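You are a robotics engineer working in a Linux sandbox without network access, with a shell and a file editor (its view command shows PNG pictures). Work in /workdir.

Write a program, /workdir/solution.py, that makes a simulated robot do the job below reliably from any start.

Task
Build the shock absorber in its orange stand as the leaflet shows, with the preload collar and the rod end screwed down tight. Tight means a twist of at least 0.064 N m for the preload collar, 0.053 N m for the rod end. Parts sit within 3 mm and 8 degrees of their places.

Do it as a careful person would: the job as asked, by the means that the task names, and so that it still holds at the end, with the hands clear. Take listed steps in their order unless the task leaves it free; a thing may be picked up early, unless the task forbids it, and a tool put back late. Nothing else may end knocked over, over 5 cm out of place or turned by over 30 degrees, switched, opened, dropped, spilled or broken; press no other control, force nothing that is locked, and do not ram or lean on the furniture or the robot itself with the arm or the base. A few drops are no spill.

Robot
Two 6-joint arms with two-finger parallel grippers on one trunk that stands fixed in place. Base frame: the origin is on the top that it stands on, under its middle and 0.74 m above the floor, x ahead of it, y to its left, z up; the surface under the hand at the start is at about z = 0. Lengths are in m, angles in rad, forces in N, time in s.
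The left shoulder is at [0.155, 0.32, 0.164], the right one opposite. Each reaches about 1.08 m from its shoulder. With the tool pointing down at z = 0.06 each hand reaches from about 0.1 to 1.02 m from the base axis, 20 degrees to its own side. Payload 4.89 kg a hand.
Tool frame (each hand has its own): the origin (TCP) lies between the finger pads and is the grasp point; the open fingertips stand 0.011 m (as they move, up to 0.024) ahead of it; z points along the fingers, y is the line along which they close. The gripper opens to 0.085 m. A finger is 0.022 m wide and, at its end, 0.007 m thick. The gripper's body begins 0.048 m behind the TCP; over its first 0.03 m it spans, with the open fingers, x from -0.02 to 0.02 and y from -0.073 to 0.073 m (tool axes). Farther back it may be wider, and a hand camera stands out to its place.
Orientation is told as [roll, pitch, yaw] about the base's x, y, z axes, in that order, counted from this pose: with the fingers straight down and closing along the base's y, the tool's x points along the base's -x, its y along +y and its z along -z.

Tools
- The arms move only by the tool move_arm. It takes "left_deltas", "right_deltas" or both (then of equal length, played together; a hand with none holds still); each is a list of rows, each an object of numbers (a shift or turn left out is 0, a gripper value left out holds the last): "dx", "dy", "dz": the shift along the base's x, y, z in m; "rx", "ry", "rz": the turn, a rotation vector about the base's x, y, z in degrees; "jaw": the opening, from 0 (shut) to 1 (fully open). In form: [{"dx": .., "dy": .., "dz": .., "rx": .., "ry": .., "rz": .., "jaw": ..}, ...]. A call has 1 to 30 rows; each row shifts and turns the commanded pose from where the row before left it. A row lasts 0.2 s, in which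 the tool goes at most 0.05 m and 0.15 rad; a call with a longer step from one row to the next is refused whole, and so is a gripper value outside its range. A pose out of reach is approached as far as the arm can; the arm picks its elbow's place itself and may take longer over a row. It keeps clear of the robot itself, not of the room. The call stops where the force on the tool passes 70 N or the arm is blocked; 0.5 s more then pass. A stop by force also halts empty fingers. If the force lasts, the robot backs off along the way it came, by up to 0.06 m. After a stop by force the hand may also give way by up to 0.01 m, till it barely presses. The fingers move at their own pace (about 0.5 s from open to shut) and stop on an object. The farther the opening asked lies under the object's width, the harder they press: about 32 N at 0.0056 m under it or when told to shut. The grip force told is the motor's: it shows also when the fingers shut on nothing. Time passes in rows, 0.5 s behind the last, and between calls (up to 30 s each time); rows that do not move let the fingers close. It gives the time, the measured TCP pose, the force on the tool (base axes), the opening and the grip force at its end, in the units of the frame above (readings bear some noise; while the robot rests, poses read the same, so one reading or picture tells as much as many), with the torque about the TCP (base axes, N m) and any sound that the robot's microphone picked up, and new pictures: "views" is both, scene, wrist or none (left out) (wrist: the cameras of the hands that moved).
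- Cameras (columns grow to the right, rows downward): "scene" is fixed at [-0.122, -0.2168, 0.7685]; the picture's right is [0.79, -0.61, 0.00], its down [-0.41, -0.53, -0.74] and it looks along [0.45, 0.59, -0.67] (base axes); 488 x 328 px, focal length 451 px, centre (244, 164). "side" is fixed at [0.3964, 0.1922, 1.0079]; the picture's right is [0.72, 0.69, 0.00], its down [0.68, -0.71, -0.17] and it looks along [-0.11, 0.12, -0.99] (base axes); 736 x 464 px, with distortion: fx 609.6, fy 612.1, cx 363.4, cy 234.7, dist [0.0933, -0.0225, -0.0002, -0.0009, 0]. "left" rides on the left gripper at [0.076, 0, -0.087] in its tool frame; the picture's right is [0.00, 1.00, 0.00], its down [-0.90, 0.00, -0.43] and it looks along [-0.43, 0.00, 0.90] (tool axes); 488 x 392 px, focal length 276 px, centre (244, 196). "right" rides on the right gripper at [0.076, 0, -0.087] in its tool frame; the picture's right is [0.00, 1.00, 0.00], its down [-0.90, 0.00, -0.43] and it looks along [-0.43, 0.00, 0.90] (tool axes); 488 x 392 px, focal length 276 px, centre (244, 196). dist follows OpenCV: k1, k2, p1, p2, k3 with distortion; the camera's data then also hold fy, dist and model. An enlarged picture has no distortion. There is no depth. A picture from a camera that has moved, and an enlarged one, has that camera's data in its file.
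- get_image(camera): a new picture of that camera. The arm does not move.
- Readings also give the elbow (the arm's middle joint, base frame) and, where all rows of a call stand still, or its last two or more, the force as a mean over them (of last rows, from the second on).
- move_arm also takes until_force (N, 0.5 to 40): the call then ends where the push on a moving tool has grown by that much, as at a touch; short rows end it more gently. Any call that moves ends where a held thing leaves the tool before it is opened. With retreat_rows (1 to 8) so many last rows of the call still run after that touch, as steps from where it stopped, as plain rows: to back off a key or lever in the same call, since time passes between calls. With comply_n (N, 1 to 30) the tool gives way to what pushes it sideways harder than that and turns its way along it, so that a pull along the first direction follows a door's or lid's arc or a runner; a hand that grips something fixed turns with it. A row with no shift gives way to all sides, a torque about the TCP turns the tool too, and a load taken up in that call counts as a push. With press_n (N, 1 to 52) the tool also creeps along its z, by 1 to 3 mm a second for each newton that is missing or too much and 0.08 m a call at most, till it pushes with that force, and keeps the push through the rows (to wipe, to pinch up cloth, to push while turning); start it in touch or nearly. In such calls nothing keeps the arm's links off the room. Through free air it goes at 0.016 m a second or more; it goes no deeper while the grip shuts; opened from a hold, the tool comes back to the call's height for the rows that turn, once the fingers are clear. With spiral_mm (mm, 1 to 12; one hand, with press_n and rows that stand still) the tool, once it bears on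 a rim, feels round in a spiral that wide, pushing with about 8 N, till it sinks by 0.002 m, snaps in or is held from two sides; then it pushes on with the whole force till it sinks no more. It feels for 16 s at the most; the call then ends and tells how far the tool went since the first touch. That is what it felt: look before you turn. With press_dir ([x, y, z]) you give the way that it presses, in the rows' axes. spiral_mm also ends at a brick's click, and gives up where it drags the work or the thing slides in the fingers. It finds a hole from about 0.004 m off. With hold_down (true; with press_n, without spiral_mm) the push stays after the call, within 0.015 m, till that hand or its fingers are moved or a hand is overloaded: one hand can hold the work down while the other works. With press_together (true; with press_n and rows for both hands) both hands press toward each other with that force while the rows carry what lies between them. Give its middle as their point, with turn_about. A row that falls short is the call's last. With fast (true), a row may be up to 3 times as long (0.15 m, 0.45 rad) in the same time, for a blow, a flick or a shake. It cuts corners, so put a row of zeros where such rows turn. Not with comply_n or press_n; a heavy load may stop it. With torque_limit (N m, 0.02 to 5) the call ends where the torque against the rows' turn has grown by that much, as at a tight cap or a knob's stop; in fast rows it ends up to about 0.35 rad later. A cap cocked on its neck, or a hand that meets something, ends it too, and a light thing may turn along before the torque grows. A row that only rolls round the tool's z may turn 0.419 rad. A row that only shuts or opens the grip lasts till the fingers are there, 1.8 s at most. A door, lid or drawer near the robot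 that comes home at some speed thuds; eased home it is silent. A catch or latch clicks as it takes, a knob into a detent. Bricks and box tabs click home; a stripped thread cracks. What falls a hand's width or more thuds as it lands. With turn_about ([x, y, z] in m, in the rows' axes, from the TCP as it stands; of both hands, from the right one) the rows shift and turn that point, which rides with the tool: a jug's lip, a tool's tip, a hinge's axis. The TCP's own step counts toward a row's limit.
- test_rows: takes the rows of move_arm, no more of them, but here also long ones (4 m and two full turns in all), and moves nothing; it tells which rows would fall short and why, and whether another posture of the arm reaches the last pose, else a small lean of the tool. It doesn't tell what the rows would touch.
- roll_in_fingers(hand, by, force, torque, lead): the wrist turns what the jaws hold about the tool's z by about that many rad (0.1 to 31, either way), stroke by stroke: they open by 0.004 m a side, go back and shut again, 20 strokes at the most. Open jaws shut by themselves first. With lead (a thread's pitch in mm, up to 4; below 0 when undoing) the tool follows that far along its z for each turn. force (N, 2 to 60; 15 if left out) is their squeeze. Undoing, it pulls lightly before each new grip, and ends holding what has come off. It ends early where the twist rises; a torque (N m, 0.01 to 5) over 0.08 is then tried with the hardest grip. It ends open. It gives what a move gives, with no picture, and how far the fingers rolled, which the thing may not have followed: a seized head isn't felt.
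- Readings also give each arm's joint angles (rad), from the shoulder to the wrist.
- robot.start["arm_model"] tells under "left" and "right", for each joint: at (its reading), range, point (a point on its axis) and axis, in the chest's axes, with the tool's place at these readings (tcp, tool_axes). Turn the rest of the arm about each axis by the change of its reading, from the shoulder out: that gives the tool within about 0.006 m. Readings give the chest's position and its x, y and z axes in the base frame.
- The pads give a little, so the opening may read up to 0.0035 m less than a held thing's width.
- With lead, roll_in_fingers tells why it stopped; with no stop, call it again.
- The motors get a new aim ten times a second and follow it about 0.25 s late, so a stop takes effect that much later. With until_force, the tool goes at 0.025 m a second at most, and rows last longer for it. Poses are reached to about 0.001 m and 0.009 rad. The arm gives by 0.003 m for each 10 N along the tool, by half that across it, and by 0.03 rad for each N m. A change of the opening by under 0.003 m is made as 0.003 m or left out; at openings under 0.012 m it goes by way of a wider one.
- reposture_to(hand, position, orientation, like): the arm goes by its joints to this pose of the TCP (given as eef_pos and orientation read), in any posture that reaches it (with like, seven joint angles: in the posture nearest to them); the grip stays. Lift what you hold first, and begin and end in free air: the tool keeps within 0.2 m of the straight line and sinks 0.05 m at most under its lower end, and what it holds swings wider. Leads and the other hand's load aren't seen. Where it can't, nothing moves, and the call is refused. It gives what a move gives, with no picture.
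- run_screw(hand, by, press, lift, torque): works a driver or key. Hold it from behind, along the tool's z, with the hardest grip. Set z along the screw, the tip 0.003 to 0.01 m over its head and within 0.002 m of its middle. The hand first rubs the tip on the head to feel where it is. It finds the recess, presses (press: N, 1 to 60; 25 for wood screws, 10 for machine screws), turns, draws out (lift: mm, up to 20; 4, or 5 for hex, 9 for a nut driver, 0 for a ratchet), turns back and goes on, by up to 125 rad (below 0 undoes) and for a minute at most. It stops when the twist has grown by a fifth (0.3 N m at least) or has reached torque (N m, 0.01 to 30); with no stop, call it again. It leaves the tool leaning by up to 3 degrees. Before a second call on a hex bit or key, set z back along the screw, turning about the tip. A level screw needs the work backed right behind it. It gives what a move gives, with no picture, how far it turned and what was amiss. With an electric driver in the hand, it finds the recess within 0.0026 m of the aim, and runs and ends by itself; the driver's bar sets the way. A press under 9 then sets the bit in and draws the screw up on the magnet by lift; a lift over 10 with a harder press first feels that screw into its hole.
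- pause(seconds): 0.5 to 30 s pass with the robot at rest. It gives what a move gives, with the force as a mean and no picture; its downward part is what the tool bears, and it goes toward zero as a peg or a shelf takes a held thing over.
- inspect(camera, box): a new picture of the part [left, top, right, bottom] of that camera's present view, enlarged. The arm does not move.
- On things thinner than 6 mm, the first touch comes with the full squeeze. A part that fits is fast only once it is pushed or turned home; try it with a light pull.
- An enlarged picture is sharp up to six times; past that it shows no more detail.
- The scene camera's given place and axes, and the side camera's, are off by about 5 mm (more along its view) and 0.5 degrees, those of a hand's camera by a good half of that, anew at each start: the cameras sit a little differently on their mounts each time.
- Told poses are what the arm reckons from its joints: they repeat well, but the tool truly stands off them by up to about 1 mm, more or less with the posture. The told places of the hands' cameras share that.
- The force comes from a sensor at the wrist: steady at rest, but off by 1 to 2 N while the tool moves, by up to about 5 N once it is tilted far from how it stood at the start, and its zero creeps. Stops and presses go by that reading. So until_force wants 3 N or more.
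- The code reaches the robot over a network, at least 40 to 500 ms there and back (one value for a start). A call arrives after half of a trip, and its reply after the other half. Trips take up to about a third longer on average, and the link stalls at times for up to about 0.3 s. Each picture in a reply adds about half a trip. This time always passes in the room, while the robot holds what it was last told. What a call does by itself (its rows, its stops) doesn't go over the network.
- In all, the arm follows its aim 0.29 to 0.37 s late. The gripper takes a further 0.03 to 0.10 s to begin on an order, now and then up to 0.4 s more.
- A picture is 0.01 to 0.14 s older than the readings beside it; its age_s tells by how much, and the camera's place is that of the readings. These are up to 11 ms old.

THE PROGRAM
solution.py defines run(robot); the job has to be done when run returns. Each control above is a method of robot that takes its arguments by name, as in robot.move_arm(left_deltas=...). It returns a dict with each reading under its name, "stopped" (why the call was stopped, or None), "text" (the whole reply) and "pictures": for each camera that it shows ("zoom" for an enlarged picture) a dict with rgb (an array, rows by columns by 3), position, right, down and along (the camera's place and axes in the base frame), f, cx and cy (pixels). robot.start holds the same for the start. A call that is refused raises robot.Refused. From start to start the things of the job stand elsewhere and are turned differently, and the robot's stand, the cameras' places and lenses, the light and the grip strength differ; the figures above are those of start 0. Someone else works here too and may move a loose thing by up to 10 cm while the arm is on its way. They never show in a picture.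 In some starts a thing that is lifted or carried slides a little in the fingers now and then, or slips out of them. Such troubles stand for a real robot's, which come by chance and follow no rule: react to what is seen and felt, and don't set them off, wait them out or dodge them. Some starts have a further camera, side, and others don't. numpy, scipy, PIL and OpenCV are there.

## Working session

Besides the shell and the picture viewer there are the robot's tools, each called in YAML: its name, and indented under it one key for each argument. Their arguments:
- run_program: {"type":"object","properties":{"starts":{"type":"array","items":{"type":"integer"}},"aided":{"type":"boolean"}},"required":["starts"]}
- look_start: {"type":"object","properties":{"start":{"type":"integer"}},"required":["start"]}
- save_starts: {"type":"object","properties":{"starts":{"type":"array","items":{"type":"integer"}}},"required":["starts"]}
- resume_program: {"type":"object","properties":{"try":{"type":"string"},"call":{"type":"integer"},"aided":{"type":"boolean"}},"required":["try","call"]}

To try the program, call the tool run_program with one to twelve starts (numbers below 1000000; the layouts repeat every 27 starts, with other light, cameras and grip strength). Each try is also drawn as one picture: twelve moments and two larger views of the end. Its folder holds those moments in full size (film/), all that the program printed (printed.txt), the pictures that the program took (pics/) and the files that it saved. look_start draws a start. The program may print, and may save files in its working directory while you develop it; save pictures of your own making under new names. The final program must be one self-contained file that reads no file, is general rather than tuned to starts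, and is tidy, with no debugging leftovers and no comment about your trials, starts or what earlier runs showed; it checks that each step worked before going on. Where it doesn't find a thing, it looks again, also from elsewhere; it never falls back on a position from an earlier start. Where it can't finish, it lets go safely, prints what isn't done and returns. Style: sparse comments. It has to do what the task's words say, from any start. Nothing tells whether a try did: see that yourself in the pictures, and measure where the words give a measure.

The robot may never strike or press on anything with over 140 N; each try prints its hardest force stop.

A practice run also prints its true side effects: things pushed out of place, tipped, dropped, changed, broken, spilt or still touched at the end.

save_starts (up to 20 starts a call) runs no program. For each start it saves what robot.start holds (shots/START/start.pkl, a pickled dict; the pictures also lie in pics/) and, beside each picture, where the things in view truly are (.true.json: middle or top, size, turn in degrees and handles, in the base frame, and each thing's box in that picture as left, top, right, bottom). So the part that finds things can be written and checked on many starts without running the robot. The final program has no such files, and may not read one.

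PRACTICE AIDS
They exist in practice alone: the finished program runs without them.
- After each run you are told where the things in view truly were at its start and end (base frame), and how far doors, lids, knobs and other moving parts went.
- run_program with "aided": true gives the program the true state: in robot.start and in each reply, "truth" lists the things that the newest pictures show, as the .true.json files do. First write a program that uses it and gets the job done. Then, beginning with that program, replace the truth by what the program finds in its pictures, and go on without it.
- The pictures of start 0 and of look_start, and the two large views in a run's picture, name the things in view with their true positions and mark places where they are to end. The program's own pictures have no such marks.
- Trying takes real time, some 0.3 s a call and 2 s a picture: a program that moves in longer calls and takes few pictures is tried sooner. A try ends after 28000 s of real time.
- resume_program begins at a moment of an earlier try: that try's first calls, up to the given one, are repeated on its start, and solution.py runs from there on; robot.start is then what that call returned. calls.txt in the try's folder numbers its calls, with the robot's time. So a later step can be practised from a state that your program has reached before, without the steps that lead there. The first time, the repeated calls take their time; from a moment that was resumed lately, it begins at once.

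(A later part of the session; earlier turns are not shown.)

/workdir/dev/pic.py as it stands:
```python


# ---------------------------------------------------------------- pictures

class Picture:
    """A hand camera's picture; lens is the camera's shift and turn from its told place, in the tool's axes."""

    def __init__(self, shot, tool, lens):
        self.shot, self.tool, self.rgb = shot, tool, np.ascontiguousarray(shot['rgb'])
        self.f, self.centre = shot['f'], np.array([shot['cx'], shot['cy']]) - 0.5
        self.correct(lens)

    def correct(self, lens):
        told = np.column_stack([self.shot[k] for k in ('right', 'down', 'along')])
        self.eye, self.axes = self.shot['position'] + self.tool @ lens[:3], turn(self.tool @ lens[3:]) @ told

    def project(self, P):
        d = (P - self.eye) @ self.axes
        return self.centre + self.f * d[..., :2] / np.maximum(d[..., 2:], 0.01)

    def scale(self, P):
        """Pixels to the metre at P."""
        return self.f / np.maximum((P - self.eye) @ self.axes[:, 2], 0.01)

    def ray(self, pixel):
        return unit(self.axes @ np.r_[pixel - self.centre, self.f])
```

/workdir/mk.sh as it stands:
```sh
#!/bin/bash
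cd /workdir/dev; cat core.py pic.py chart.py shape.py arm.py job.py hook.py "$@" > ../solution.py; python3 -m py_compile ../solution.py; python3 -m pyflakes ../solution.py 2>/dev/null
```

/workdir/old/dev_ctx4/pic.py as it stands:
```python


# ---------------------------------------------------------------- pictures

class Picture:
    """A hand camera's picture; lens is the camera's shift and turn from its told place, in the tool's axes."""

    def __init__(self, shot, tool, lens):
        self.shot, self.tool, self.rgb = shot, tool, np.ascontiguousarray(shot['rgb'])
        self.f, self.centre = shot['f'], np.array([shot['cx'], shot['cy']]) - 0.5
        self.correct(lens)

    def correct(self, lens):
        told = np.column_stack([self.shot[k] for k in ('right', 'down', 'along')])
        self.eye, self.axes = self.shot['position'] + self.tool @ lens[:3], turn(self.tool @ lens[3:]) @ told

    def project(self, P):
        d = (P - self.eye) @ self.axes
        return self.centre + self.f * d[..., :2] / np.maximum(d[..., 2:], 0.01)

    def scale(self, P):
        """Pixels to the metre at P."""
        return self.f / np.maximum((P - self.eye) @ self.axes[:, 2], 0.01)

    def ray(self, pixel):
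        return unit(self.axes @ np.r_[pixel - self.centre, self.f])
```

```bash
cd /workdir && cat off.py off2.py lay.py t5.py last.sh; cat summ.txt | cut -c1-260
```

```text
from t5 import *
from lay import layout
class FR:
    def __init__(s,n): s.start=pickle.load(open(f'shots/{n}/start.pkl','rb'))
def builder(n,done=0,parked=True):
    b=Builder(FR(n)); th=layout(n); T=b.table
    S=np.array(th['shock body']['centre'])*[1,1,0] if 'shock body' in th else np.array(th['peg stand']['centre'])*[1,1,0]+[-.06,.19,0]
    T.stand=Pose(STAND,S); b.rod=np.r_[S[:2],.135]; b.worker=b.arms['left' if S[1]<0 else 'right']; b.active=b.worker
    L=th.get('leaflet',dict(centre=S+[.31,.1,0],yaw=-90)); a=rad(L['yaw']); c=np.array(L['centre'])*[1,1,0]-.0965*level(a+np.pi/2)
    T.fixed=[easel(c-.215*level(a),c+.215*level(a)),barrier(S[0]+.39,3)]+[block(S+[1.15,y,0],0,1,1,.27) for y in(-1.45,1.45)]
    at=S+[.06,-.19,0]; T.patches=[(block(at,0,.022,.022,.02),at,.02)]
    for s in PARTS[:done]: T.stack_top=max(T.stack_top,s.seat+s.height+.001); del T.spots[s]
    for s in PARTS[done:]:
        if s.name not in th: continue
        at=np.array(th[s.name]['centre'])*[1,1,0]; T.spots[s]=[(1,at)]
        if s.colour not in('white','black'):
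            top=.047 if s is LONG_SPRING else .02; T.patches.append((block(at,0,s.width/2+.001,s.width/2+.001,top),at,top))
    if parked:
        o=b.other(b.worker); o.q=Q_PARK.copy()
    return b,th
if __name__=='__main__':
  for n in (5,17,9,20,0,8,13,24):
    for i,s in enumerate(PARTS[:-1]):
        b,th=builder(n,i)
        if s.name not in th: continue
        part=resting(s,np.array(th[s.name]['centre']),UP)
        if b.fitting_grasp(part): continue
        print(n,s.name,part.middle,b.rod)
        for arm in b.arms.values():
            for t in (56,44,38.6,25,12,0,-12,-25,-36,-44):
                g={round(np.degrees(x[0])) for x in b.grasps(arm,part,[rad(t)])}
                if g: print('   ',arm.side,t,sorted(g))
from off import *
import time
for n in range(27):
    for i,s in enumerate(PARTS[:-1]):
        b,th=builder(n,i)
        if s.name not in th: continue
        part=resting(s,np.array(th[s.name]['centre']),UP); t=time.time()
        if len(list(b.useful_grasps(part)))>=3: continue
        G=list(islice(chain(b.useful_grasps(part),b.shifting_grasps(part,True)),200))
        print(n,s.name,part.middle[:2]-b.rod[:2],len(G),[(g.arm.side[0],round(np.degrees(g.heading)),round(np.degrees(g.tilt)),g.offset) for g in G[:5]],'%.0fs'%(time.time()-t))
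import json,glob,os,numpy as np,cv2
def layout(s):
    th={}
    for s2 in (s,s+27,s+54):
        for f in glob.glob(f'shots/{s2}/pics/*.true.json'):
            for t in json.load(open(f))['things']:
                n=t['name']
                if n=='leaflet' and abs(t['yaw']+90)<.1 and t['centre'][0] in(0.619,0.569) and t['centre'][1]<-0.3: n='leaflet2'
                th[n]=t
    return th
COL={'short spring':(0,220,220),'long spring':(255,80,0),'preload collar':(0,0,255),'spring coupler':(255,255,255),'bump stop':(0,200,0),'spring seat':(0,0,0),'rod end':(255,0,255)}
if __name__=='__main__':
    S=400; W,H=int(1.2*S),int(.72*S)
    M=np.full((H*7,W*4,3),120,np.uint8)
    for s in range(27):
        th=layout(s); im=np.full((H,W,3),120,np.uint8)
        P=lambda x,y:(int((0.65-y)*S),int((0.66-x)*S))
        def box(c,sx,sy,yaw,col):
            a=np.radians(yaw);u=np.array([np.cos(a),np.sin(a)]);v=np.array([-u[1],u[0]])
            cv2.polylines(im,[np.array([P(*(np.array(c[:2])+i*sx/2*u+j*sy/2*v)) for i,j in((1,1),(1,-1),(-1,-1),(-1,1))])],True,col,1)
        for y in(.42,-.42): cv2.circle(im,P(.06,y),int(.075*S),(200,200,200),1)
        cv2.circle(im,P(0,0),int(.05*S),(50,50,50),1)
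        for n,t in th.items():
            if n in COL: cv2.circle(im,P(*t['centre'][:2]),int(t['size'][0]/2*S)+1,COL[n],-1)
            elif n=='shock body': box(t['centre'],.062,.076,0,(0,128,255))
            else: box(t['centre'],t['size'][0],t['size'][1],t['yaw'],(0,128,255) if 'peg' in n else (220,220,220))
        if 'rod end' in th:
            t=th['rod end'];a=np.radians(t['yaw']);c=np.array(t['centre'][:2])
        cv2.putText(im,str(s),(5,20),0,.7,(255,255,255),2); cv2.rectangle(im,(0,0),(W,H),(0,0,0),1)
        M[(s//4)*H:(s//4+1)*H,(s%4)*W:(s%4+1)*W]=im
    cv2.imwrite('m.png',M)
from dv import *
import glob
def log(*a): pass
exec(''.join(open('dev/'+f).read() for f in('core.py','pic.py','chart.py','shape.py','arm.py','job.py')))
BY={s.name:s for s in PARTS+[STAND,CAP,ROD_TIP]}
np.set_printoptions(precision=4, suppress=True, linewidth=200)
def pic(d):
    p=Picture(d['shot'],d['R'],np.zeros(6)); p.eye,p.axes=d['eye'],d['axes']; return p
def pose(d,i=0): n,p,R,m=d['poses'][i]; return Pose(BY[n],p,R,m)
def draw(pic,pose,col=(255,0,255),im=None):
    im=pic.rgb.copy() if im is None else im
    for u in pic.project(pose.outline(pic)[0]): cv2.circle(im,(int(round(u[0]*8)),int(round(u[1]*8))),10,col,-1,cv2.LINE_AA,3)
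    return im
def items(runs,tag=None,name=None):
    for r in sorted(glob.glob('/workdir/runs/'+runs+'/data.pkl')):
        for d in pickle.load(open(r,'rb')):
            d['run']=r.split('/')[-2]
            if (tag is None or d['tag'] in tag.split(',')) and (name is None or d['poses'] and name in d['poses'][0][0]): yield d
if __name__=='__main__':
    a=sys.argv; D=list(items(a[1],a[2],a[3] if len(a)>3 and a[3] else None))
    if len(a)>4: D=eval('D['+a[4]+']')
    cols=4 if len(D)<=12 else 6
    sheet([draw(pic(d),pose(d)) if d['poses'] else d['shot']['rgb'].copy() for d in D],cols,3.2/cols,labels=['%s %d %s %.2f'%(d['run'][9:],d['n'],d['tag'],d['poses'][0][3] if d['poses'] else 0) for d in D])
#!/bin/bash
ls -d /workdir/runs/* | tail -${1:-1} | head -1
== 0 ['scene', 'right', 'left', 'side'] [0.4322, 0.5884, 0.2948] [0.3829, 0.0641, 0.3296] [0.0, 0.0, 0.0] [0.0001, -0.0, 0.1642]
   bearing rack     [0.205, -0.13, 0.009] [0.122, 0.08, 0.017] -90.0 0 [0.0, 0.017]
   bump stop        [0.159, 0.261, 0.007] [0.013, 0.013, 0.013] -45.0 0 [0.0, 0.013]
   gearbox cover    [0.325, -0.128, 0.016] [0.144, 0.058, 0.033] -87.0 0 [0.0, 0.033]
   leaflet          [0.545, 0.451, 0.133] [0.42, 0.193, 0.265] -84.0 0 [0.0, 0.265]
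   long spring      [0.368, 0.243, 0.023] [0.027, 0.027, 0.046] 59.0 0 [0.0, 0.046]
   peg stand        [0.31, 0.13, 0.009] [0.04, 0.04, 0.017] -90.0 0 [0.0, 0.017]
   preload collar   [0.2, 0.343, 0.006] [0.03, 0.03, 0.012] -35.0 0 [0.0, 0.013]
   rod end          [0.389, 0.289, 0.005] [0.012, 0.01, 0.027] 120.0 95 [-0.002, 0.011]
   shock body       [0.25, 0.32, 0.075] [0.024, 0.024, 0.121] -90.0 0 [0.014, 0.135]
   short spring     [0.317, 0.192, 0.009] [0.027, 0.027, 0.018] -175.0 0 [0.0, 0.018]
   spring coupler   [0.089, 0.308, 0.007] [0.028, 0.028, 0.013] 67.0 0 [0.0, 0.013]
   spring seat      [0.329, 0.316, 0.006] [0.028, 0.028, 0.012] -58.0 0 [0.0, 0.012]
== 1 ['scene', 'right', 'left', 'side'] [0.4668, 0.5078, 0.365] [0.3848, 0.0532, 0.2961] [0.0, 0.0, 0.0] [-0.0, 0.0, 0.1641]
   bearing rack     [0.205, -0.18, 0.009] [0.122, 0.08, 0.017] -90.0 0 [0.0, 0.017]
   bump stop        [0.094, 0.249, 0.007] [0.013, 0.013, 0.013] -74.0 0 [0.0, 0.013]
   gearbox cover    [0.325, -0.178, 0.016] [0.144, 0.058, 0.033] -87.0 0 [0.0, 0.033]
   leaflet          [0.53, 0.405, 0.133] [0.42, 0.193, 0.265] -89.0 0 [0.0, 0.265]
   long spring      [0.376, 0.332, 0.023] [0.027, 0.027, 0.046] 156.0 0 [0.0, 0.046]
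   peg stand        [0.31, 0.08, 0.009] [0.04, 0.04, 0.017] -90.0 0 [0.0, 0.017]
   preload collar   [0.245, 0.111, 0.006] [0.03, 0.03, 0.012] 142.0 0 [0.0, 0.013]
   rod end          [0.306, 0.353, 0.005] [0.012, 0.01, 0.027] 64.0 95 [-0.002, 0.011]
   shock body       [0.25, 0.27, 0.075] [0.024, 0.024, 0.121] -90.0 0 [0.014, 0.135]
   short spring     [0.204, 0.198, 0.009] [0.027, 0.027, 0.018] -9.0 0 [0.0, 0.018]
   spring coupler   [0.191, 0.343, 0.007] [0.028, 0.028, 0.013] 35.0 0 [0.0, 0.013]
   spring seat      [0.172, 0.046, 0.006] [0.028, 0.028, 0.012] -1.0 0 [0.0, 0.012]
== 2 ['scene', 'right', 'left', 'side'] [0.5537, -0.0894, 0.29] [0.4515, -0.5789, 0.2998] [0.0, 0.0, 0.0] [0.0001, -0.0, 0.1639]
   bearing rack     [0.255, -0.58, 0.009] [0.122, 0.08, 0.017] -90.0 0 [0.0, 0.017]
   bump stop        [0.243, -0.208, 0.007] [0.013, 0.013, 0.013] 27.0 0 [0.0, 0.013]
   gearbox cover    [0.375, -0.578, 0.016] [0.144, 0.058, 0.033] -87.0 0 [0.0, 0.033]
   leaflet          [0.595, -0.08, 0.133] [0.42, 0.193, 0.265] -98.0 0 [0.0, 0.265]
   leaflet          [0.619, -0.82, 0.133] [0.42, 0.193, 0.265] -90.0 0 [0.0, 0.265]
   long spring      [0.261, 0.084, 0.023] [0.027, 0.027, 0.046] 160.0 0 [0.0, 0.046]
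   peg stand        [0.36, -0.32, 0.009] [0.04, 0.04, 0.017] -90.0 0 [0.0, 0.017]
   preload collar   [0.358, -0.157, 0.006] [0.03, 0.03, 0.012] -23.0 0 [0.0, 0.013]
   rod end          [0.306, -0.282, 0.005] [0.012, 0.01, 0.027] -32.0 95 [-0.002, 0.011]
   shock body       [0.3, -0.13, 0.075] [0.024, 0.024, 0.121] -90.0 0 [0.014, 0.135]
   short spring     [0.412, -0.295, 0.009] [0.027, 0.027, 0.018] -180.0 0 [0.0, 0.018]
   spring coupler   [0.21, -0.1, 0.007] [0.028, 0.028, 0.013] 160.0 0 [0.0, 0.013]
   spring seat      [0.094, -0.065, 0.006] [0.028, 0.028, 0.012] 105.0 0 [0.0, 0.012]
== 3 ['scene', 'right', 'left', 'side'] [0.2787, 0.7595, 0.3755] [0.467, 0.0871, 0.3318] [0.0, 0.002, -0.002] [0.0, -0.0, 0.1638]
   bump stop        [0.271, 0.219, 0.007] [0.013, 0.013, 0.013] 48.0 0 [0.0, 0.013]
   gearbox cover    [0.375, -0.178, 0.016] [0.144, 0.058, 0.033] -87.0 0 [0.0, 0.033]
   long spring      [0.186, 0.126, 0.023] [0.027, 0.027, 0.046] -132.0 0 [0.0, 0.046]
   peg stand        [0.36, 0.08, 0.009] [0.04, 0.04, 0.017] -90.0 0 [0.0, 0.017]
   preload collar   [0.297, 0.474, 0.006] [0.03, 0.03, 0.012] -66.0 0 [0.0, 0.013]
   rod end          [0.256, 0.35, 0.005] [0.012, 0.01, 0.027] 48.0 95 [-0.002, 0.011]
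   shock body       [0.3, 0.27, 0.075] [0.024, 0.024, 0.121] -90.0 0 [0.014, 0.135]
   short spring     [0.374, 0.23, 0.009] [0.027, 0.027, 0.018] -121.0 0 [0.0, 0.018]
   spring coupler   [0.452, 0.263, 0.007] [0.028, 0.028, 0.013] 108.0 0 [0.0, 0.013]
   spring seat      [0.415, 0.083, 0.006] [0.028, 0.028, 0.012] 102.0 0 [0.0, 0.012]
== 4 ['scene', 'right', 'left', 'side'] [0.5599, 0.0338, 0.3402] [0.5752, -0.4531, 0.3921] [0.0, 0.0, 0.0] [-0.0, 0.0, 0.1641]
   bump stop        [0.32, 0.027, 0.007] [0.013, 0.013, 0.013] 12.0 0 [0.0, 0.013]
   gearbox cover    [0.375, -0.478, 0.016] [0.144, 0.058, 0.033] -87.0 0 [0.0, 0.033]
   leaflet          [0.619, -0.72, 0.133] [0.42, 0.193, 0.265] -90.0 0 [0.0, 0.265]
   leaflet          [0.627, 0.112, 0.133] [0.42, 0.193, 0.265] -90.0 0 [0.0, 0.265]
   long spring      [0.454, -0.064, 0.023] [0.027, 0.027, 0.046] 18.0 0 [0.0, 0.046]
   preload collar   [0.23, -0.006, 0.006] [0.03, 0.03, 0.012] 78.0 0 [0.0, 0.013]
   rod end          [0.214, -0.117, 0.005] [0.012, 0.01, 0.027] -66.0 95 [-0.002, 0.011]
   shock body       [0.3, -0.03, 0.075] [0.024, 0.024, 0.121] -90.0 0 [0.014, 0.135]
   short spring     [0.288, -0.125, 0.009] [0.027, 0.027, 0.018] 17.0 0 [0.0, 0.018]
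   spring coupler   [0.297, 0.099, 0.007] [0.028, 0.028, 0.013] 158.0 0 [0.0, 0.013]
   spring seat      [0.494, -0.273, 0.006] [0.028, 0.028, 0.012] 164.0 0 [0.0, 0.012]
== 5 ['scene', 'right', 'left', 'side'] [0.1696, 0.6831, 0.2981] [0.3839, 0.0577, 0.363] [0.0, 0.0, 0.0] [0.0001, -0.0001, 0.1641]
   bearing rack     [0.205, -0.08, 0.009] [0.122, 0.08, 0.017] -90.0 0 [0.0, 0.017]
   bump stop        [0.21, 0.363, 0.007] [0.013, 0.013, 0.013] -67.0 0 [0.0, 0.013]
   gearbox cover    [0.325, -0.078, 0.016] [0.144, 0.058, 0.033] -87.0 0 [0.0, 0.033]
   long spring      [0.237, 0.447, 0.023] [0.027, 0.027, 0.046] -147.0 0 [0.0, 0.046]
   peg stand        [0.31, 0.18, 0.009] [0.04, 0.04, 0.017] -90.0 0 [0.0, 0.017]
   preload collar   [0.254, 0.306, 0.006] [0.03, 0.03, 0.012] -152.0 0 [0.0, 0.013]
   rod end          [0.149, 0.065, 0.005] [0.012, 0.01, 0.027] 171.0 95 [-0.002, 0.011]
   shock body       [0.25, 0.37, 0.075] [0.024, 0.024, 0.121] -90.0 0 [0.014, 0.135]
   short spring     [0.437, 0.194, 0.009] [0.027, 0.027, 0.018] -42.0 0 [0.0, 0.018]
   spring coupler   [0.189, 0.322, 0.007] [0.028, 0.028, 0.013] 16.0 0 [0.0, 0.013]
   spring seat      [0.274, 0.545, 0.006] [0.028, 0.028, 0.012] 47.0 0 [0.0, 0.012]
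== 6 ['scene', 'right', 'left', 'side'] [0.4292, 0.5147, 0.298] [0.4658, 0.0904, 0.3219] [0.0, 0.0, 0.0] [0.0001, 0.0002, 0.1641]
   bump stop        [0.161, 0.077, 0.007] [0.013, 0.013, 0.013] 71.0 0 [0.0, 0.013]
   gearbox cover    [0.325, -0.128, 0.016] [0.144, 0.058, 0.033] -87.0 0 [0.0, 0.033]
   leaflet          [0.509, 0.389, 0.133] [0.42, 0.193, 0.265] -89.0 0 [0.0, 0.265]
   long spring      [0.197, 0.552, 0.023] [0.027, 0.027, 0.046] 142.0 0 [0.0, 0.046]
   peg stand        [0.31, 0.13, 0.009] [0.04, 0.04, 0.017] -90.0 0 [0.0, 0.017]
   preload collar   [0.255, 0.206, 0.006] [0.03, 0.03, 0.012] -15.0 0 [0.0, 0.013]
   rod end          [0.185, 0.388, 0.005] [0.012, 0.01, 0.027] 34.0 95 [-0.002, 0.011]
   shock body       [0.25, 0.32, 0.075] [0.024, 0.024, 0.121] -90.0 0 [0.014, 0.135]
   short spring     [0.061, 0.169, 0.009] [0.027, 0.027, 0.018] 35.0 0 [0.0, 0.018]
   spring coupler   [0.259, 0.463, 0.007] [0.028, 0.028, 0.013] 87.0 0 [0.0, 0.013]
   spring seat      [0.17, 0.262, 0.006] [0.028, 0.028, 0.012] 119.0 0 [0.0, 0.012]
== 7 ['scene', 'right', 'left', 'side'] [0.5069, 0.3702, 0.2944] [0.5391, -0.1553, 0.3421] [0.0, 0.002, 0.0] [0.0002, -0.0, 0.1639]
   bump stop        [0.215, -0.095, 0.007] [0.013, 0.013, 0.013] 143.0 0 [0.0, 0.013]
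   gearbox cover    [0.375, -0.228, 0.016] [0.144, 0.058, 0.033] -87.0 0 [0.0, 0.033]
   leaflet          [0.569, 0.371, 0.133] [0.42, 0.193, 0.265] -90.0 0 [0.0, 0.265]
   leaflet          [0.619, -0.47, 0.133] [0.42, 0.193, 0.265] -90.0 0 [0.0, 0.265]
   long spring      [0.263, 0.315, 0.023] [0.027, 0.027, 0.046] -133.0 0 [0.0, 0.046]
   peg stand        [0.36, 0.03, 0.009] [0.04, 0.04, 0.017] -90.0 0 [0.0, 0.017]
   preload collar   [0.268, -0.005, 0.006] [0.03, 0.03, 0.012] -16.0 0 [0.0, 0.013]
   rod end          [0.387, 0.165, 0.005] [0.012, 0.01, 0.027] 155.0 95 [-0.002, 0.011]
   shock body       [0.3, 0.22, 0.075] [0.024, 0.024, 0.121] -90.0 0 [0.014, 0.135]
   short spring     [0.358, 0.087, 0.009] [0.027, 0.027, 0.018] -164.0 0 [0.0, 0.018]
   spring coupler   [0.177, 0.311, 0.007] [0.028, 0.028, 0.013] -123.0 0 [0.0, 0.013]
   spring seat      [0.315, -0.059, 0.006] [0.028, 0.028, 0.012] -30.0 0 [0.0, 0.012]
== 8 ['scene', 'right', 'left', 'side'] [0.3801, 0.4878, 0.3512] [0.4666, 0.0854, 0.322] [0.0, 0.0, 0.0] [0.0001, 0.0, 0.164]
   bump stop        [0.347, 0.435, 0.007] [0.013, 0.013, 0.013] 113.0 0 [0.0, 0.013]
   gearbox cover    [0.325, -0.128, 0.016] [0.144, 0.058, 0.033] -87.0 0 [0.0, 0.033]
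   leaflet          [0.56, 0.359, 0.133] [0.42, 0.193, 0.265] -86.0 0 [0.0, 0.265]
   long spring      [0.158, 0.342, 0.023] [0.027, 0.027, 0.046] 94.0 0 [0.0, 0.046]
   peg stand        [0.31, 0.13, 0.009] [0.04, 0.04, 0.017] -90.0 0 [0.0, 0.017]
   preload collar   [0.129, 0.177, 0.006] [0.03, 0.03, 0.012] 64.0 0 [0.0, 0.013]
< truncated lines 206-345 >
   gearbox cover    [0.325, -0.128, 0.016] [0.144, 0.058, 0.033] -87.0 0 [0.0, 0.033]
   leaflet          [0.548, 0.412, 0.133] [0.42, 0.193, 0.265] -90.0 0 [0.0, 0.265]
   long spring      [0.394, 0.417, 0.023] [0.027, 0.027, 0.046] -71.0 0 [0.0, 0.046]
   peg stand        [0.31, 0.13, 0.009] [0.04, 0.04, 0.017] -90.0 0 [0.0, 0.017]
   preload collar   [0.359, 0.295, 0.006] [0.03, 0.03, 0.012] 113.0 0 [0.0, 0.013]
   rod end          [0.259, 0.071, 0.005] [0.012, 0.01, 0.027] -125.0 95 [-0.002, 0.011]
   short spring     [0.206, 0.444, 0.009] [0.027, 0.027, 0.018] 43.0 0 [0.0, 0.018]
   spring coupler   [0.291, 0.389, 0.007] [0.028, 0.028, 0.013] 24.0 0 [0.0, 0.013]
   spring seat      [0.324, 0.204, 0.006] [0.028, 0.028, 0.012] -118.0 0 [0.0, 0.012]
== 21 ['scene', 'right', 'left', 'side'] [0.5604, 0.0271, 0.3048] [0.4417, -0.5521, 0.3568] [0.0, 0.0, 0.0] [0.0, -0.0002, 0.164]
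   bearing rack     [0.255, -0.58, 0.009] [0.122, 0.08, 0.017] -90.0 0 [0.0, 0.017]
   bump stop        [0.387, -0.052, 0.007] [0.013, 0.013, 0.013] 80.0 0 [0.0, 0.013]
   gearbox cover    [0.375, -0.578, 0.016] [0.144, 0.058, 0.033] -87.0 0 [0.0, 0.033]
   leaflet          [0.607, -0.011, 0.133] [0.42, 0.193, 0.265] -95.0 0 [0.0, 0.265]
   long spring      [0.277, 0.071, 0.023] [0.027, 0.027, 0.046] 88.0 0 [0.0, 0.046]
   preload collar   [0.272, -0.281, 0.006] [0.03, 0.03, 0.012] -83.0 0 [0.0, 0.013]
   rod end          [0.355, -0.175, 0.005] [0.012, 0.01, 0.027] -13.0 95 [-0.002, 0.011]
   shock body       [0.3, -0.13, 0.075] [0.024, 0.024, 0.121] -90.0 0 [0.014, 0.135]
   short spring     [0.326, -0.264, 0.009] [0.027, 0.027, 0.018] 126.0 0 [0.0, 0.018]
   spring coupler   [0.428, 0.03, 0.007] [0.028, 0.028, 0.013] -120.0 0 [0.0, 0.013]
   spring seat      [0.185, -0.109, 0.006] [0.028, 0.028, 0.012] -75.0 0 [0.0, 0.012]
== 22 ['scene', 'right', 'left', 'side'] [0.6499, 0.4751, 0.2982] [0.4745, -0.0212, 0.3571] [0.002, 0.002, 0.002] [0.0001, -0.0001, 0.1641]
   bump stop        [0.237, 0.05, 0.007] [0.013, 0.013, 0.013] 168.0 0 [0.0, 0.013]
   gearbox cover    [0.375, -0.278, 0.016] [0.144, 0.058, 0.033] -87.0 0 [0.0, 0.033]
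   leaflet          [0.59, 0.362, 0.133] [0.42, 0.193, 0.265] -92.0 0 [0.0, 0.265]
   long spring      [0.204, 0.35, 0.023] [0.027, 0.027, 0.046] 162.0 0 [0.0, 0.046]
   peg stand        [0.36, -0.02, 0.009] [0.04, 0.04, 0.017] -90.0 0 [0.0, 0.017]
   preload collar   [0.364, 0.153, 0.006] [0.03, 0.03, 0.012] 179.0 0 [0.0, 0.013]
   rod end          [0.192, -0.016, 0.005] [0.012, 0.01, 0.027] 98.0 95 [-0.002, 0.011]
   shock body       [0.3, 0.17, 0.075] [0.024, 0.024, 0.121] -90.0 0 [0.014, 0.135]
   short spring     [0.244, 0.136, 0.009] [0.027, 0.027, 0.018] 18.0 0 [0.0, 0.018]
   spring coupler   [0.23, 0.23, 0.007] [0.028, 0.028, 0.013] -130.0 0 [0.0, 0.013]
   spring seat      [0.442, 0.11, 0.006] [0.028, 0.028, 0.012] -79.0 0 [0.0, 0.012]
== 23 ['scene', 'right', 'left', 'side'] [0.3221, 0.7763, 0.3442] [0.3886, -0.0109, 0.3599] [0.0, 0.0, 0.0] [0.0, 0.0, 0.1642]
   bearing rack     [0.255, -0.18, 0.009] [0.122, 0.08, 0.017] -90.0 0 [0.0, 0.017]
   bump stop        [0.252, 0.254, 0.007] [0.013, 0.013, 0.013] -168.0 0 [0.0, 0.013]
   gearbox cover    [0.375, -0.178, 0.016] [0.144, 0.058, 0.033] -87.0 0 [0.0, 0.033]
   long spring      [0.185, 0.467, 0.023] [0.027, 0.027, 0.046] 172.0 0 [0.0, 0.046]
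   peg stand        [0.36, 0.08, 0.009] [0.04, 0.04, 0.017] -90.0 0 [0.0, 0.017]
   preload collar   [0.352, 0.342, 0.006] [0.03, 0.03, 0.012] -5.0 0 [0.0, 0.013]
   rod end          [0.377, 0.259, 0.005] [0.012, 0.01, 0.027] 42.0 95 [-0.002, 0.011]
   shock body       [0.3, 0.27, 0.075] [0.024, 0.024, 0.121] -90.0 0 [0.014, 0.135]
   short spring     [0.373, -0.01, 0.009] [0.027, 0.027, 0.018] 148.0 0 [0.0, 0.018]
   spring coupler   [0.215, 0.318, 0.007] [0.028, 0.028, 0.013] 168.0 0 [0.0, 0.013]
   spring seat      [0.288, 0.037, 0.006] [0.028, 0.028, 0.012] 113.0 0 [0.0, 0.012]
== 24 ['scene', 'right', 'left', 'side'] [0.4396, 0.5841, 0.3869] [0.475, 0.0152, 0.2959] [0.0, -0.002, 0.0] [-0.0001, 0.0001, 0.164]
   bump stop        [0.164, 0.285, 0.007] [0.013, 0.013, 0.013] -145.0 0 [0.0, 0.013]
   gearbox cover    [0.325, -0.128, 0.016] [0.144, 0.058, 0.033] -87.0 0 [0.0, 0.033]
   leaflet          [0.553, 0.359, 0.133] [0.42, 0.193, 0.265] -83.0 0 [0.0, 0.265]
   leaflet          [0.569, -0.37, 0.133] [0.42, 0.193, 0.265] -90.0 0 [0.0, 0.265]
   long spring      [0.171, 0.202, 0.023] [0.027, 0.027, 0.046] 77.0 0 [0.0, 0.046]
   peg stand        [0.31, 0.13, 0.009] [0.04, 0.04, 0.017] -90.0 0 [0.0, 0.017]
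   preload collar   [0.306, 0.434, 0.006] [0.03, 0.03, 0.012] -103.0 0 [0.0, 0.013]
   rod end          [0.209, 0.259, 0.005] [0.012, 0.01, 0.027] 27.0 95 [-0.002, 0.011]
   shock body       [0.25, 0.32, 0.075] [0.024, 0.024, 0.121] -90.0 0 [0.014, 0.135]
   short spring     [0.215, 0.121, 0.009] [0.027, 0.027, 0.018] 94.0 0 [0.0, 0.018]
   spring coupler   [0.098, 0.244, 0.007] [0.028, 0.028, 0.013] -52.0 0 [0.0, 0.013]
   spring seat      [0.177, 0.333, 0.006] [0.028, 0.028, 0.012] 69.0 0 [0.0, 0.012]
== 25 ['scene', 'right', 'left', 'side'] [0.4986, 0.5494, 0.3641] [0.3857, 0.048, 0.3025] [0.0, 0.0, 0.0] [-0.0002, -0.0001, 0.164]
   bearing rack     [0.205, -0.08, 0.009] [0.122, 0.08, 0.017] -90.0 0 [0.0, 0.017]
   bump stop        [0.378, 0.283, 0.007] [0.013, 0.013, 0.013] -165.0 0 [0.0, 0.013]
   gearbox cover    [0.325, -0.078, 0.016] [0.144, 0.058, 0.033] -87.0 0 [0.0, 0.033]
   leaflet          [0.559, 0.466, 0.133] [0.42, 0.193, 0.265] -91.0 0 [0.0, 0.265]
   long spring      [0.164, 0.303, 0.023] [0.027, 0.027, 0.046] -164.0 0 [0.0, 0.046]
   peg stand        [0.31, 0.18, 0.009] [0.04, 0.04, 0.017] -90.0 0 [0.0, 0.017]
   preload collar   [0.418, 0.469, 0.006] [0.03, 0.03, 0.012] 68.0 0 [0.0, 0.013]
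   rod end          [0.423, 0.215, 0.005] [0.012, 0.01, 0.027] 146.0 95 [-0.002, 0.011]
   shock body       [0.25, 0.37, 0.075] [0.024, 0.024, 0.121] -90.0 0 [0.014, 0.135]
   short spring     [0.247, 0.095, 0.009] [0.027, 0.027, 0.018] 138.0 0 [0.0, 0.018]
   spring coupler   [0.345, 0.5, 0.007] [0.028, 0.028, 0.013] 137.0 0 [0.0, 0.013]
   spring seat      [0.308, 0.091, 0.006] [0.028, 0.028, 0.012] 70.0 0 [0.0, 0.012]
== 26 ['scene', 'right', 'left', 'side'] [0.1729, 0.8133, 0.3472] [0.4722, 0.0449, 0.3894] [0.0, 0.0, 0.003] [-0.0, -0.0001, 0.1641]
   bump stop        [0.338, 0.504, 0.007] [0.013, 0.013, 0.013] 25.0 0 [0.0, 0.013]
   gearbox cover    [0.375, -0.128, 0.016] [0.144, 0.058, 0.033] -87.0 0 [0.0, 0.033]
   long spring      [0.24, 0.285, 0.023] [0.027, 0.027, 0.046] -2.0 0 [0.0, 0.046]
   peg stand        [0.36, 0.13, 0.009] [0.04, 0.04, 0.017] -90.0 0 [0.0, 0.017]
   preload collar   [0.389, 0.348, 0.006] [0.03, 0.03, 0.012] -102.0 0 [0.0, 0.013]
   rod end          [0.325, 0.435, 0.005] [0.012, 0.01, 0.027] 11.0 95 [-0.002, 0.011]
   short spring     [0.416, 0.28, 0.009] [0.027, 0.027, 0.018] -141.0 0 [0.0, 0.018]
   spring coupler   [0.3, 0.242, 0.007] [0.028, 0.028, 0.013] -29.0 0 [0.0, 0.013]
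   spring seat      [0.317, 0.075, 0.006] [0.028, 0.028, 0.012] -82.0 0 [0.0, 0.012]
== 27 ['scene', 'right', 'left', 'side'] [0.3594, 0.5548, 0.2933] [0.3834, 0.0615, 0.3619] [0.0, 0.0, 0.0] [-0.0001, -0.0, 0.164]
   bearing rack     [0.205, -0.13, 0.009] [0.122, 0.08, 0.017] -90.0 0 [0.0, 0.017]
   bump stop        [0.159, 0.261, 0.007] [0.013, 0.013, 0.013] -45.0 0 [0.0, 0.013]
   gearbox cover    [0.325, -0.128, 0.016] [0.144, 0.058, 0.033] -87.0 0 [0.0, 0.033]
   leaflet          [0.545, 0.451, 0.133] [0.42, 0.193, 0.265] -84.0 0 [0.0, 0.265]
   long spring      [0.368, 0.243, 0.023] [0.027, 0.027, 0.046] 59.0 0 [0.0, 0.046]
   peg stand        [0.31, 0.13, 0.009] [0.04, 0.04, 0.017] -90.0 0 [0.0, 0.017]
   preload collar   [0.2, 0.343, 0.006] [0.03, 0.03, 0.012] -35.0 0 [0.0, 0.013]
   rod end          [0.389, 0.289, 0.005] [0.012, 0.01, 0.027] 120.0 95 [-0.002, 0.011]
   shock body       [0.25, 0.32, 0.075] [0.024, 0.024, 0.121] -90.0 0 [0.014, 0.135]
   short spring     [0.317, 0.192, 0.009] [0.027, 0.027, 0.018] -175.0 0 [0.0, 0.018]
   spring coupler   [0.089, 0.308, 0.007] [0.028, 0.028, 0.013] 67.0 0 [0.0, 0.013]
   spring seat      [0.329, 0.316, 0.006] [0.028, 0.028, 0.012] -58.0 0 [0.0, 0.012]
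== 28 ['scene', 'right', 'left', 'side'] [0.5325, 0.5776, 0.3158] [0.3886, 0.0048, 0.3781] [0.0, 0.0, 0.0] [0.0001, -0.0, 0.1639]
   bump stop        [0.094, 0.249, 0.007] [0.013, 0.013, 0.013] -74.0 0 [0.0, 0.013]
   gearbox cover    [0.325, -0.178, 0.016] [0.144, 0.058, 0.033] -87.0 0 [0.0, 0.033]
   leaflet          [0.53, 0.405, 0.133] [0.42, 0.193, 0.265] -89.0 0 [0.0, 0.265]
   long spring      [0.376, 0.332, 0.023] [0.027, 0.027, 0.046] 156.0 0 [0.0, 0.046]
   peg stand        [0.31, 0.08, 0.009] [0.04, 0.04, 0.017] -90.0 0 [0.0, 0.017]
   preload collar   [0.245, 0.111, 0.006] [0.03, 0.03, 0.012] 142.0 0 [0.0, 0.013]
   rod end          [0.306, 0.353, 0.005] [0.012, 0.01, 0.027] 64.0 95 [-0.002, 0.011]
   shock body       [0.25, 0.27, 0.075] [0.024, 0.024, 0.121] -90.0 0 [0.014, 0.135]
   short spring     [0.204, 0.198, 0.009] [0.027, 0.027, 0.018] -9.0 0 [0.0, 0.018]
   spring coupler   [0.191, 0.343, 0.007] [0.028, 0.028, 0.013] 35.0 0 [0.0, 0.013]
   spring seat      [0.172, 0.046, 0.006] [0.028, 0.028, 0.012] -1.0 0 [0.0, 0.012]
== 29 ['scene', 'right', 'left', 'side'] [0.3817, -0.07, 0.3956] [0.46, -0.5424, 0.3685] [0.002, 0.0, 0.0] [-0.0, 0.0001, 0.1641]
   bearing rack     [0.255, -0.58, 0.009] [0.122, 0.08, 0.017] -90.0 0 [0.0, 0.017]
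   bump stop        [0.243, -0.208, 0.007] [0.013, 0.013, 0.013] 27.0 0 [0.0, 0.013]
   gearbox cover    [0.375, -0.578, 0.016] [0.144, 0.058, 0.033] -87.0 0 [0.0, 0.033]
   leaflet          [0.595, -0.08, 0.133] [0.42, 0.193, 0.265] -98.0 0 [0.0, 0.265]
   leaflet          [0.619, -0.82, 0.133] [0.42, 0.193, 0.265] -90.0 0 [0.0, 0.265]
   long spring      [0.261, 0.084, 0.023] [0.027, 0.027, 0.046] 160.0 0 [0.0, 0.046]
   preload collar   [0.358, -0.157, 0.006] [0.03, 0.03, 0.012] -23.0 0 [0.0, 0.013]
   rod end          [0.306, -0.282, 0.005] [0.012, 0.01, 0.027] -32.0 95 [-0.002, 0.011]
   shock body       [0.3, -0.13, 0.075] [0.024, 0.024, 0.121] -90.0 0 [0.014, 0.135]
   short spring     [0.412, -0.295, 0.009] [0.027, 0.027, 0.018] -180.0 0 [0.0, 0.018]
   spring coupler   [0.21, -0.1, 0.007] [0.028, 0.028, 0.013] 160.0 0 [0.0, 0.013]
   spring seat      [0.094, -0.065, 0.006] [0.028, 0.028, 0.012] 105.0 0 [0.0, 0.012]
== 30 ['scene', 'right', 'left', 'side'] [0.2989, 0.7724, 0.3773] [0.386, 0.0436, 0.3155] [0.0, 0.0, 0.0] [0.0, -0.0002, 0.164]
   bearing rack     [0.255, -0.18, 0.009] [0.122, 0.08, 0.017] -90.0 0 [0.0, 0.017]
   bump stop        [0.271, 0.219, 0.007] [0.013, 0.013, 0.013] 48.0 0 [0.0, 0.013]
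   gearbox cover    [0.375, -0.178, 0.016] [0.144, 0.058, 0.033] -87.0 0 [0.0, 0.033]
   long spring      [0.186, 0.126, 0.023] [0.027, 0.027, 0.046] -132.0 0 [0.0, 0.046]
   peg stand        [0.36, 0.08, 0.009] [0.04, 0.04, 0.017] -90.0 0 [0.0, 0.017]
   preload collar   [0.297, 0.474, 0.006] [0.03, 0.03, 0.012] -66.0 0 [0.0, 0.013]
   rod end          [0.256, 0.35, 0.005] [0.012, 0.01, 0.027] 48.0 95 [-0.002, 0.011]
   shock body       [0.3, 0.27, 0.075] [0.024, 0.024, 0.121] -90.0 0 [0.014, 0.135]
   short spring     [0.374, 0.23, 0.009] [0.027, 0.027, 0.018] -121.0 0 [0.0, 0.018]
   spring coupler   [0.452, 0.263, 0.007] [0.028, 0.028, 0.013] 108.0 0 [0.0, 0.013]
   spring seat      [0.415, 0.083, 0.006] [0.028, 0.028, 0.012] 102.0 0 [0.0, 0.012]
== 31 ['scene', 'right', 'left', 'side'] [0.5576, 0.0628, 0.3533] [0.4726, -0.4969, 0.3928] [0.0, 0.0, 0.0] [0.0001, 0.0, 0.1642]
   bearing rack     [0.255, -0.48, 0.009] [0.122, 0.08, 0.017] -90.0 0 [0.0, 0.017]
   bump stop        [0.32, 0.027, 0.007] [0.013, 0.013, 0.013] 12.0 0 [0.0, 0.013]
   gearbox cover    [0.375, -0.478, 0.016] [0.144, 0.058, 0.033] -87.0 0 [0.0, 0.033]
   leaflet          [0.619, -0.72, 0.133] [0.42, 0.193, 0.265] -90.0 0 [0.0, 0.265]
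   leaflet          [0.627, 0.112, 0.133] [0.42, 0.193, 0.265] -90.0 0 [0.0, 0.265]
   long spring      [0.454, -0.064, 0.023] [0.027, 0.027, 0.046] 18.0 0 [0.0, 0.046]
   preload collar   [0.23, -0.006, 0.006] [0.03, 0.03, 0.012] 78.0 0 [0.0, 0.013]
   rod end          [0.214, -0.117, 0.005] [0.012, 0.01, 0.027] -66.0 95 [-0.002, 0.011]
   shock body       [0.3, -0.03, 0.075] [0.024, 0.024, 0.121] -90.0 0 [0.014, 0.135]
   short spring     [0.288, -0.125, 0.009] [0.027, 0.027, 0.018] 17.0 0 [0.0, 0.018]
   spring coupler   [0.297, 0.099, 0.007] [0.028, 0.028, 0.013] 158.0 0 [0.0, 0.013]
   spring seat      [0.494, -0.273, 0.006] [0.028, 0.028, 0.012] 164.0 0 [0.0, 0.012]
== 54 ['scene', 'right', 'left', 'side'] [0.4009, 0.4677, 0.3816] [0.3856, 0.048, 0.3287] [0.0, 0.0, 0.0] [-0.0001, 0.0001, 0.1641]
   bearing rack     [0.205, -0.13, 0.009] [0.122, 0.08, 0.017] -90.0 0 [0.0, 0.017]
   bump stop        [0.159, 0.261, 0.007] [0.013, 0.013, 0.013] -45.0 0 [0.0, 0.013]
   gearbox cover    [0.325, -0.128, 0.016] [0.144, 0.058, 0.033] -87.0 0 [0.0, 0.033]
   leaflet          [0.545, 0.451, 0.133] [0.42, 0.193, 0.265] -84.0 0 [0.0, 0.265]
   long spring      [0.368, 0.243, 0.023] [0.027, 0.027, 0.046] 59.0 0 [0.0, 0.046]
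   peg stand        [0.31, 0.13, 0.009] [0.04, 0.04, 0.017] -90.0 0 [0.0, 0.017]
   preload collar   [0.2, 0.343, 0.006] [0.03, 0.03, 0.012] -35.0 0 [0.0, 0.013]
   rod end          [0.389, 0.289, 0.005] [0.012, 0.01, 0.027] 120.0 95 [-0.002, 0.011]
   shock body       [0.25, 0.32, 0.075] [0.024, 0.024, 0.121] -90.0 0 [0.014, 0.135]
   short spring     [0.317, 0.192, 0.009] [0.027, 0.027, 0.018] -175.0 0 [0.0, 0.018]
   spring coupler   [0.089, 0.308, 0.007] [0.028, 0.028, 0.013] 67.0 0 [0.0, 0.013]
   spring seat      [0.329, 0.316, 0.006] [0.028, 0.028, 0.012] -58.0 0 [0.0, 0.012]
== 55 ['scene', 'right', 'left', 'side'] [0.4724, 0.5315, 0.2965] [0.387, 0.0353, 0.3478] [-0.002, 0.0, 0.0] [0.0001, -0.0001, 0.1639]
   bearing rack     [0.205, -0.18, 0.009] [0.122, 0.08, 0.017] -90.0 0 [0.0, 0.017]
   bump stop        [0.094, 0.249, 0.007] [0.013, 0.013, 0.013] -74.0 0 [0.0, 0.013]
   gearbox cover    [0.325, -0.178, 0.016] [0.144, 0.058, 0.033] -87.0 0 [0.0, 0.033]
   leaflet          [0.53, 0.405, 0.133] [0.42, 0.193, 0.265] -89.0 0 [0.0, 0.265]
   long spring      [0.376, 0.332, 0.023] [0.027, 0.027, 0.046] 156.0 0 [0.0, 0.046]
   peg stand        [0.31, 0.08, 0.009] [0.04, 0.04, 0.017] -90.0 0 [0.0, 0.017]
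   preload collar   [0.245, 0.111, 0.006] [0.03, 0.03, 0.012] 142.0 0 [0.0, 0.013]
   rod end          [0.306, 0.353, 0.005] [0.012, 0.01, 0.027] 64.0 95 [-0.002, 0.011]
   shock body       [0.25, 0.27, 0.075] [0.024, 0.024, 0.121] -90.0 0 [0.014, 0.135]
   short spring     [0.204, 0.198, 0.009] [0.027, 0.027, 0.018] -9.0 0 [0.0, 0.018]
   spring coupler   [0.191, 0.343, 0.007] [0.028, 0.028, 0.013] 35.0 0 [0.0, 0.013]
   spring seat      [0.172, 0.046, 0.006] [0.028, 0.028, 0.012] -1.0 0 [0.0, 0.012]
```

```bash
cd /workdir && ./mk.sh && wc solution.py
```

```text
(no output)
```

run_program:
  starts: [0,1,4]
  aided: true

```text
start 0: the program ran to its end; ended at 1064 s after 640 calls; force stops 0; side effects: none; picture: runs/033_start0/film.png
truly, at the start (base frame, m): short spring middle [0.317, 0.192, 0.009], turned -175.0 degrees; spring coupler middle [0.089, 0.308, 0.007], turned 67.0 degrees; bump stop middle [0.159, 0.261, 0.007], turned -45.0 degrees; long spring middle [0.368, 0.243, 0.023], turned 59.0 degrees; spring seat middle [0.329, 0.316, 0.006], turned -58.0 degrees; preload collar middle [0.2, 0.343, 0.006], turned -35.0 degrees; rod end middle [0.389, 0.289, 0.005], turned 120.0 degrees; leaflet middle [0.545, 0.451, 0.133], turned -84.0 degrees; peg stand middle [0.31, 0.13, 0.009], turned -90.0 degrees; gearbox cover middle [0.325, -0.128, 0.016], turned -87.0 degrees; skate bearing middle [0.226, -0.088, 0.017], turned -90.0 degrees; shock body middle [0.25, 0.32, 0.075], turned -90.0 degrees; skate bearing middle [0.226, -0.13, 0.017], turned -90.0 degrees; skate bearing middle [0.184, -0.088, 0.017], turned -90.0 degrees; skate bearing middle [0.184, -0.13, 0.017], turned -90.0 degrees; bearing rack middle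 [0.205, -0.13, 0.009], turned -90.0 degrees
truly, at the end (base frame, m): short spring middle [0.25, 0.32, 0.058], turned -104.0 degrees; spring coupler middle [0.25, 0.32, 0.07], turned 60.0 degrees; bump stop middle [0.25, 0.32, 0.099], turned -59.0 degrees; long spring middle [0.249, 0.32, 0.096], turned -5.0 degrees; spring seat middle [0.25, 0.32, 0.121], turned -73.0 degrees; preload collar middle [0.25, 0.32, 0.046], turned -67.0 degrees; rod end middle [0.25, 0.32, 0.141], turned 90.0 degrees
spring coupler: the right arm was stopped: out of reach
long spring: it slipped out of the fingers
long spring: it is no longer where it was seen
long spring: it is no longer where it was seen
long spring: it is no longer where it was seen
long spring: it is no longer where it was seen
long spring: it slipped out of the fingers
long spring: it is no longer where it was seen
long spring: it is no longer where it was seen
long spring: it slipped out of the fingers
The shock absorber is built.
calls 640 t 1063.8 cpu 36

start 1: the program ran to its end; ended at 1106 s after 850 calls; force stops 0; side effects: none; picture: runs/033_start1/film.png
truly, at the start (base frame, m): short spring middle [0.204, 0.198, 0.009], turned -9.0 degrees; spring coupler middle [0.191, 0.343, 0.007], turned 35.0 degrees; bump stop middle [0.094, 0.249, 0.007], turned -74.0 degrees; long spring middle [0.376, 0.332, 0.023], turned 156.0 degrees; spring seat middle [0.172, 0.046, 0.006], turned -1.0 degrees; preload collar middle [0.245, 0.111, 0.006], turned 142.0 degrees; rod end middle [0.306, 0.353, 0.005], turned 64.0 degrees; peg stand middle [0.31, 0.08, 0.009], turned -90.0 degrees; leaflet middle [0.53, 0.405, 0.133], turned -89.0 degrees; shock body middle [0.25, 0.27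, 0.075], turned -90.0 degrees; gearbox cover middle [0.325, -0.178, 0.016], turned -87.0 degrees; skate bearing middle [0.226, -0.138, 0.017], turned -90.0 degrees; skate bearing middle [0.184, -0.138, 0.017], turned -90.0 degrees; skate bearing middle [0.226, -0.18, 0.017], turned -90.0 degrees; bearing rack middle [0.205, -0.18, 0.009], turned -90.0 degrees; skate bearing middle [0.184, -0.18, 0.017], turned -90.0 degrees
truly, at the end (base frame, m): short spring middle [0.25, 0.27, 0.058], turned -14.0 degrees; spring coupler middle [0.25, 0.27, 0.07], turned 80.0 degrees; bump stop middle [0.007, 0.283, 0.006], turned -107.0 degrees; long spring middle [0.376, 0.332, 0.023], turned 156.0 degrees; spring seat middle [0.172, 0.046, 0.006], turned -1.0 degrees; preload collar middle [0.25, 0.27, 0.047], turned 101.0 degrees; rod end middle [0.306, 0.353, 0.005], turned 64.0 degrees
spring coupler: the fingers did not close on it
bump stop: the fingers did not close on it
bump stop: the fingers did not close on it
bump stop: the fingers did not close on it
bump stop: the fingers did not close on it
bump stop: the fingers did not close on it
bump stop: the fingers did not close on it
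bump stop: the fingers did not close on it
bump stop: the fingers did not close on it
bump stop: the fingers did not close on it
bump stop: the fingers did not close on it
bump stop: the fingers did not close on it
bump stop: the fingers did not close on it
bump stop: it slipped out of the fingers
bump stop: the fingers cannot get round it
bump stop: the fingers cannot get round it
bump stop: the fingers cannot get round it
bump stop: the fingers cannot get round it
bump stop: the fingers cannot get round it
bump stop: the fingers cannot get round it
bump stop: the fingers cannot get round it
bump stop: the fingers cannot get round it
bump stop: the fingers cannot get round it
bump stop: the fingers cannot get round it
bump stop: the fingers cannot get round it
Not done, gave up on the bump stop. Still to fit: bump stop, long spring, spring seat, rod end.
calls 850 t 1105.5 cpu 72

start 4: the program ran to its end; ended at 702 s after 385 calls; force stops 0; side effects: none; picture: runs/033_start4/film.png
truly, at the start (base frame, m): short spring middle [0.288, -0.125, 0.009], turned 17.0 degrees; spring coupler middle [0.297, 0.099, 0.007], turned 158.0 degrees; bump stop middle [0.32, 0.027, 0.007], turned 12.0 degrees; long spring middle [0.454, -0.064, 0.023], turned 18.0 degrees; spring seat middle [0.494, -0.273, 0.006], turned 164.0 degrees; preload collar middle [0.23, -0.006, 0.006], turned 78.0 degrees; rod end middle [0.214, -0.117, 0.005], turned -66.0 degrees; leaflet middle [0.627, 0.112, 0.133], turned -90.0 degrees; shock body middle [0.3, -0.03, 0.075], turned -90.0 degrees; leaflet middle [0.619, -0.72, 0.133], turned -90.0 degrees; gearbox cover middle [0.375, -0.478, 0.016], turned -87.0 degrees
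truly, at the end (base frame, m): short spring middle [0.3, -0.03, 0.058], turned -47.0 degrees; spring coupler middle [0.3, -0.03, 0.07], turned 135.0 degrees; bump stop middle [0.3, -0.03, 0.099], turned -142.0 degrees; long spring middle [0.299, -0.03, 0.096], turned 68.0 degrees; spring seat middle [0.3, -0.03, 0.121], turned 27.0 degrees; preload collar middle [0.3, -0.03, 0.046], turned 145.0 degrees; rod end middle [0.3, -0.03, 0.141], turned -89.0 degrees
bump stop: the fingers did not close on it
The shock absorber is built.
calls 385 t 701.7 cpu 18
```

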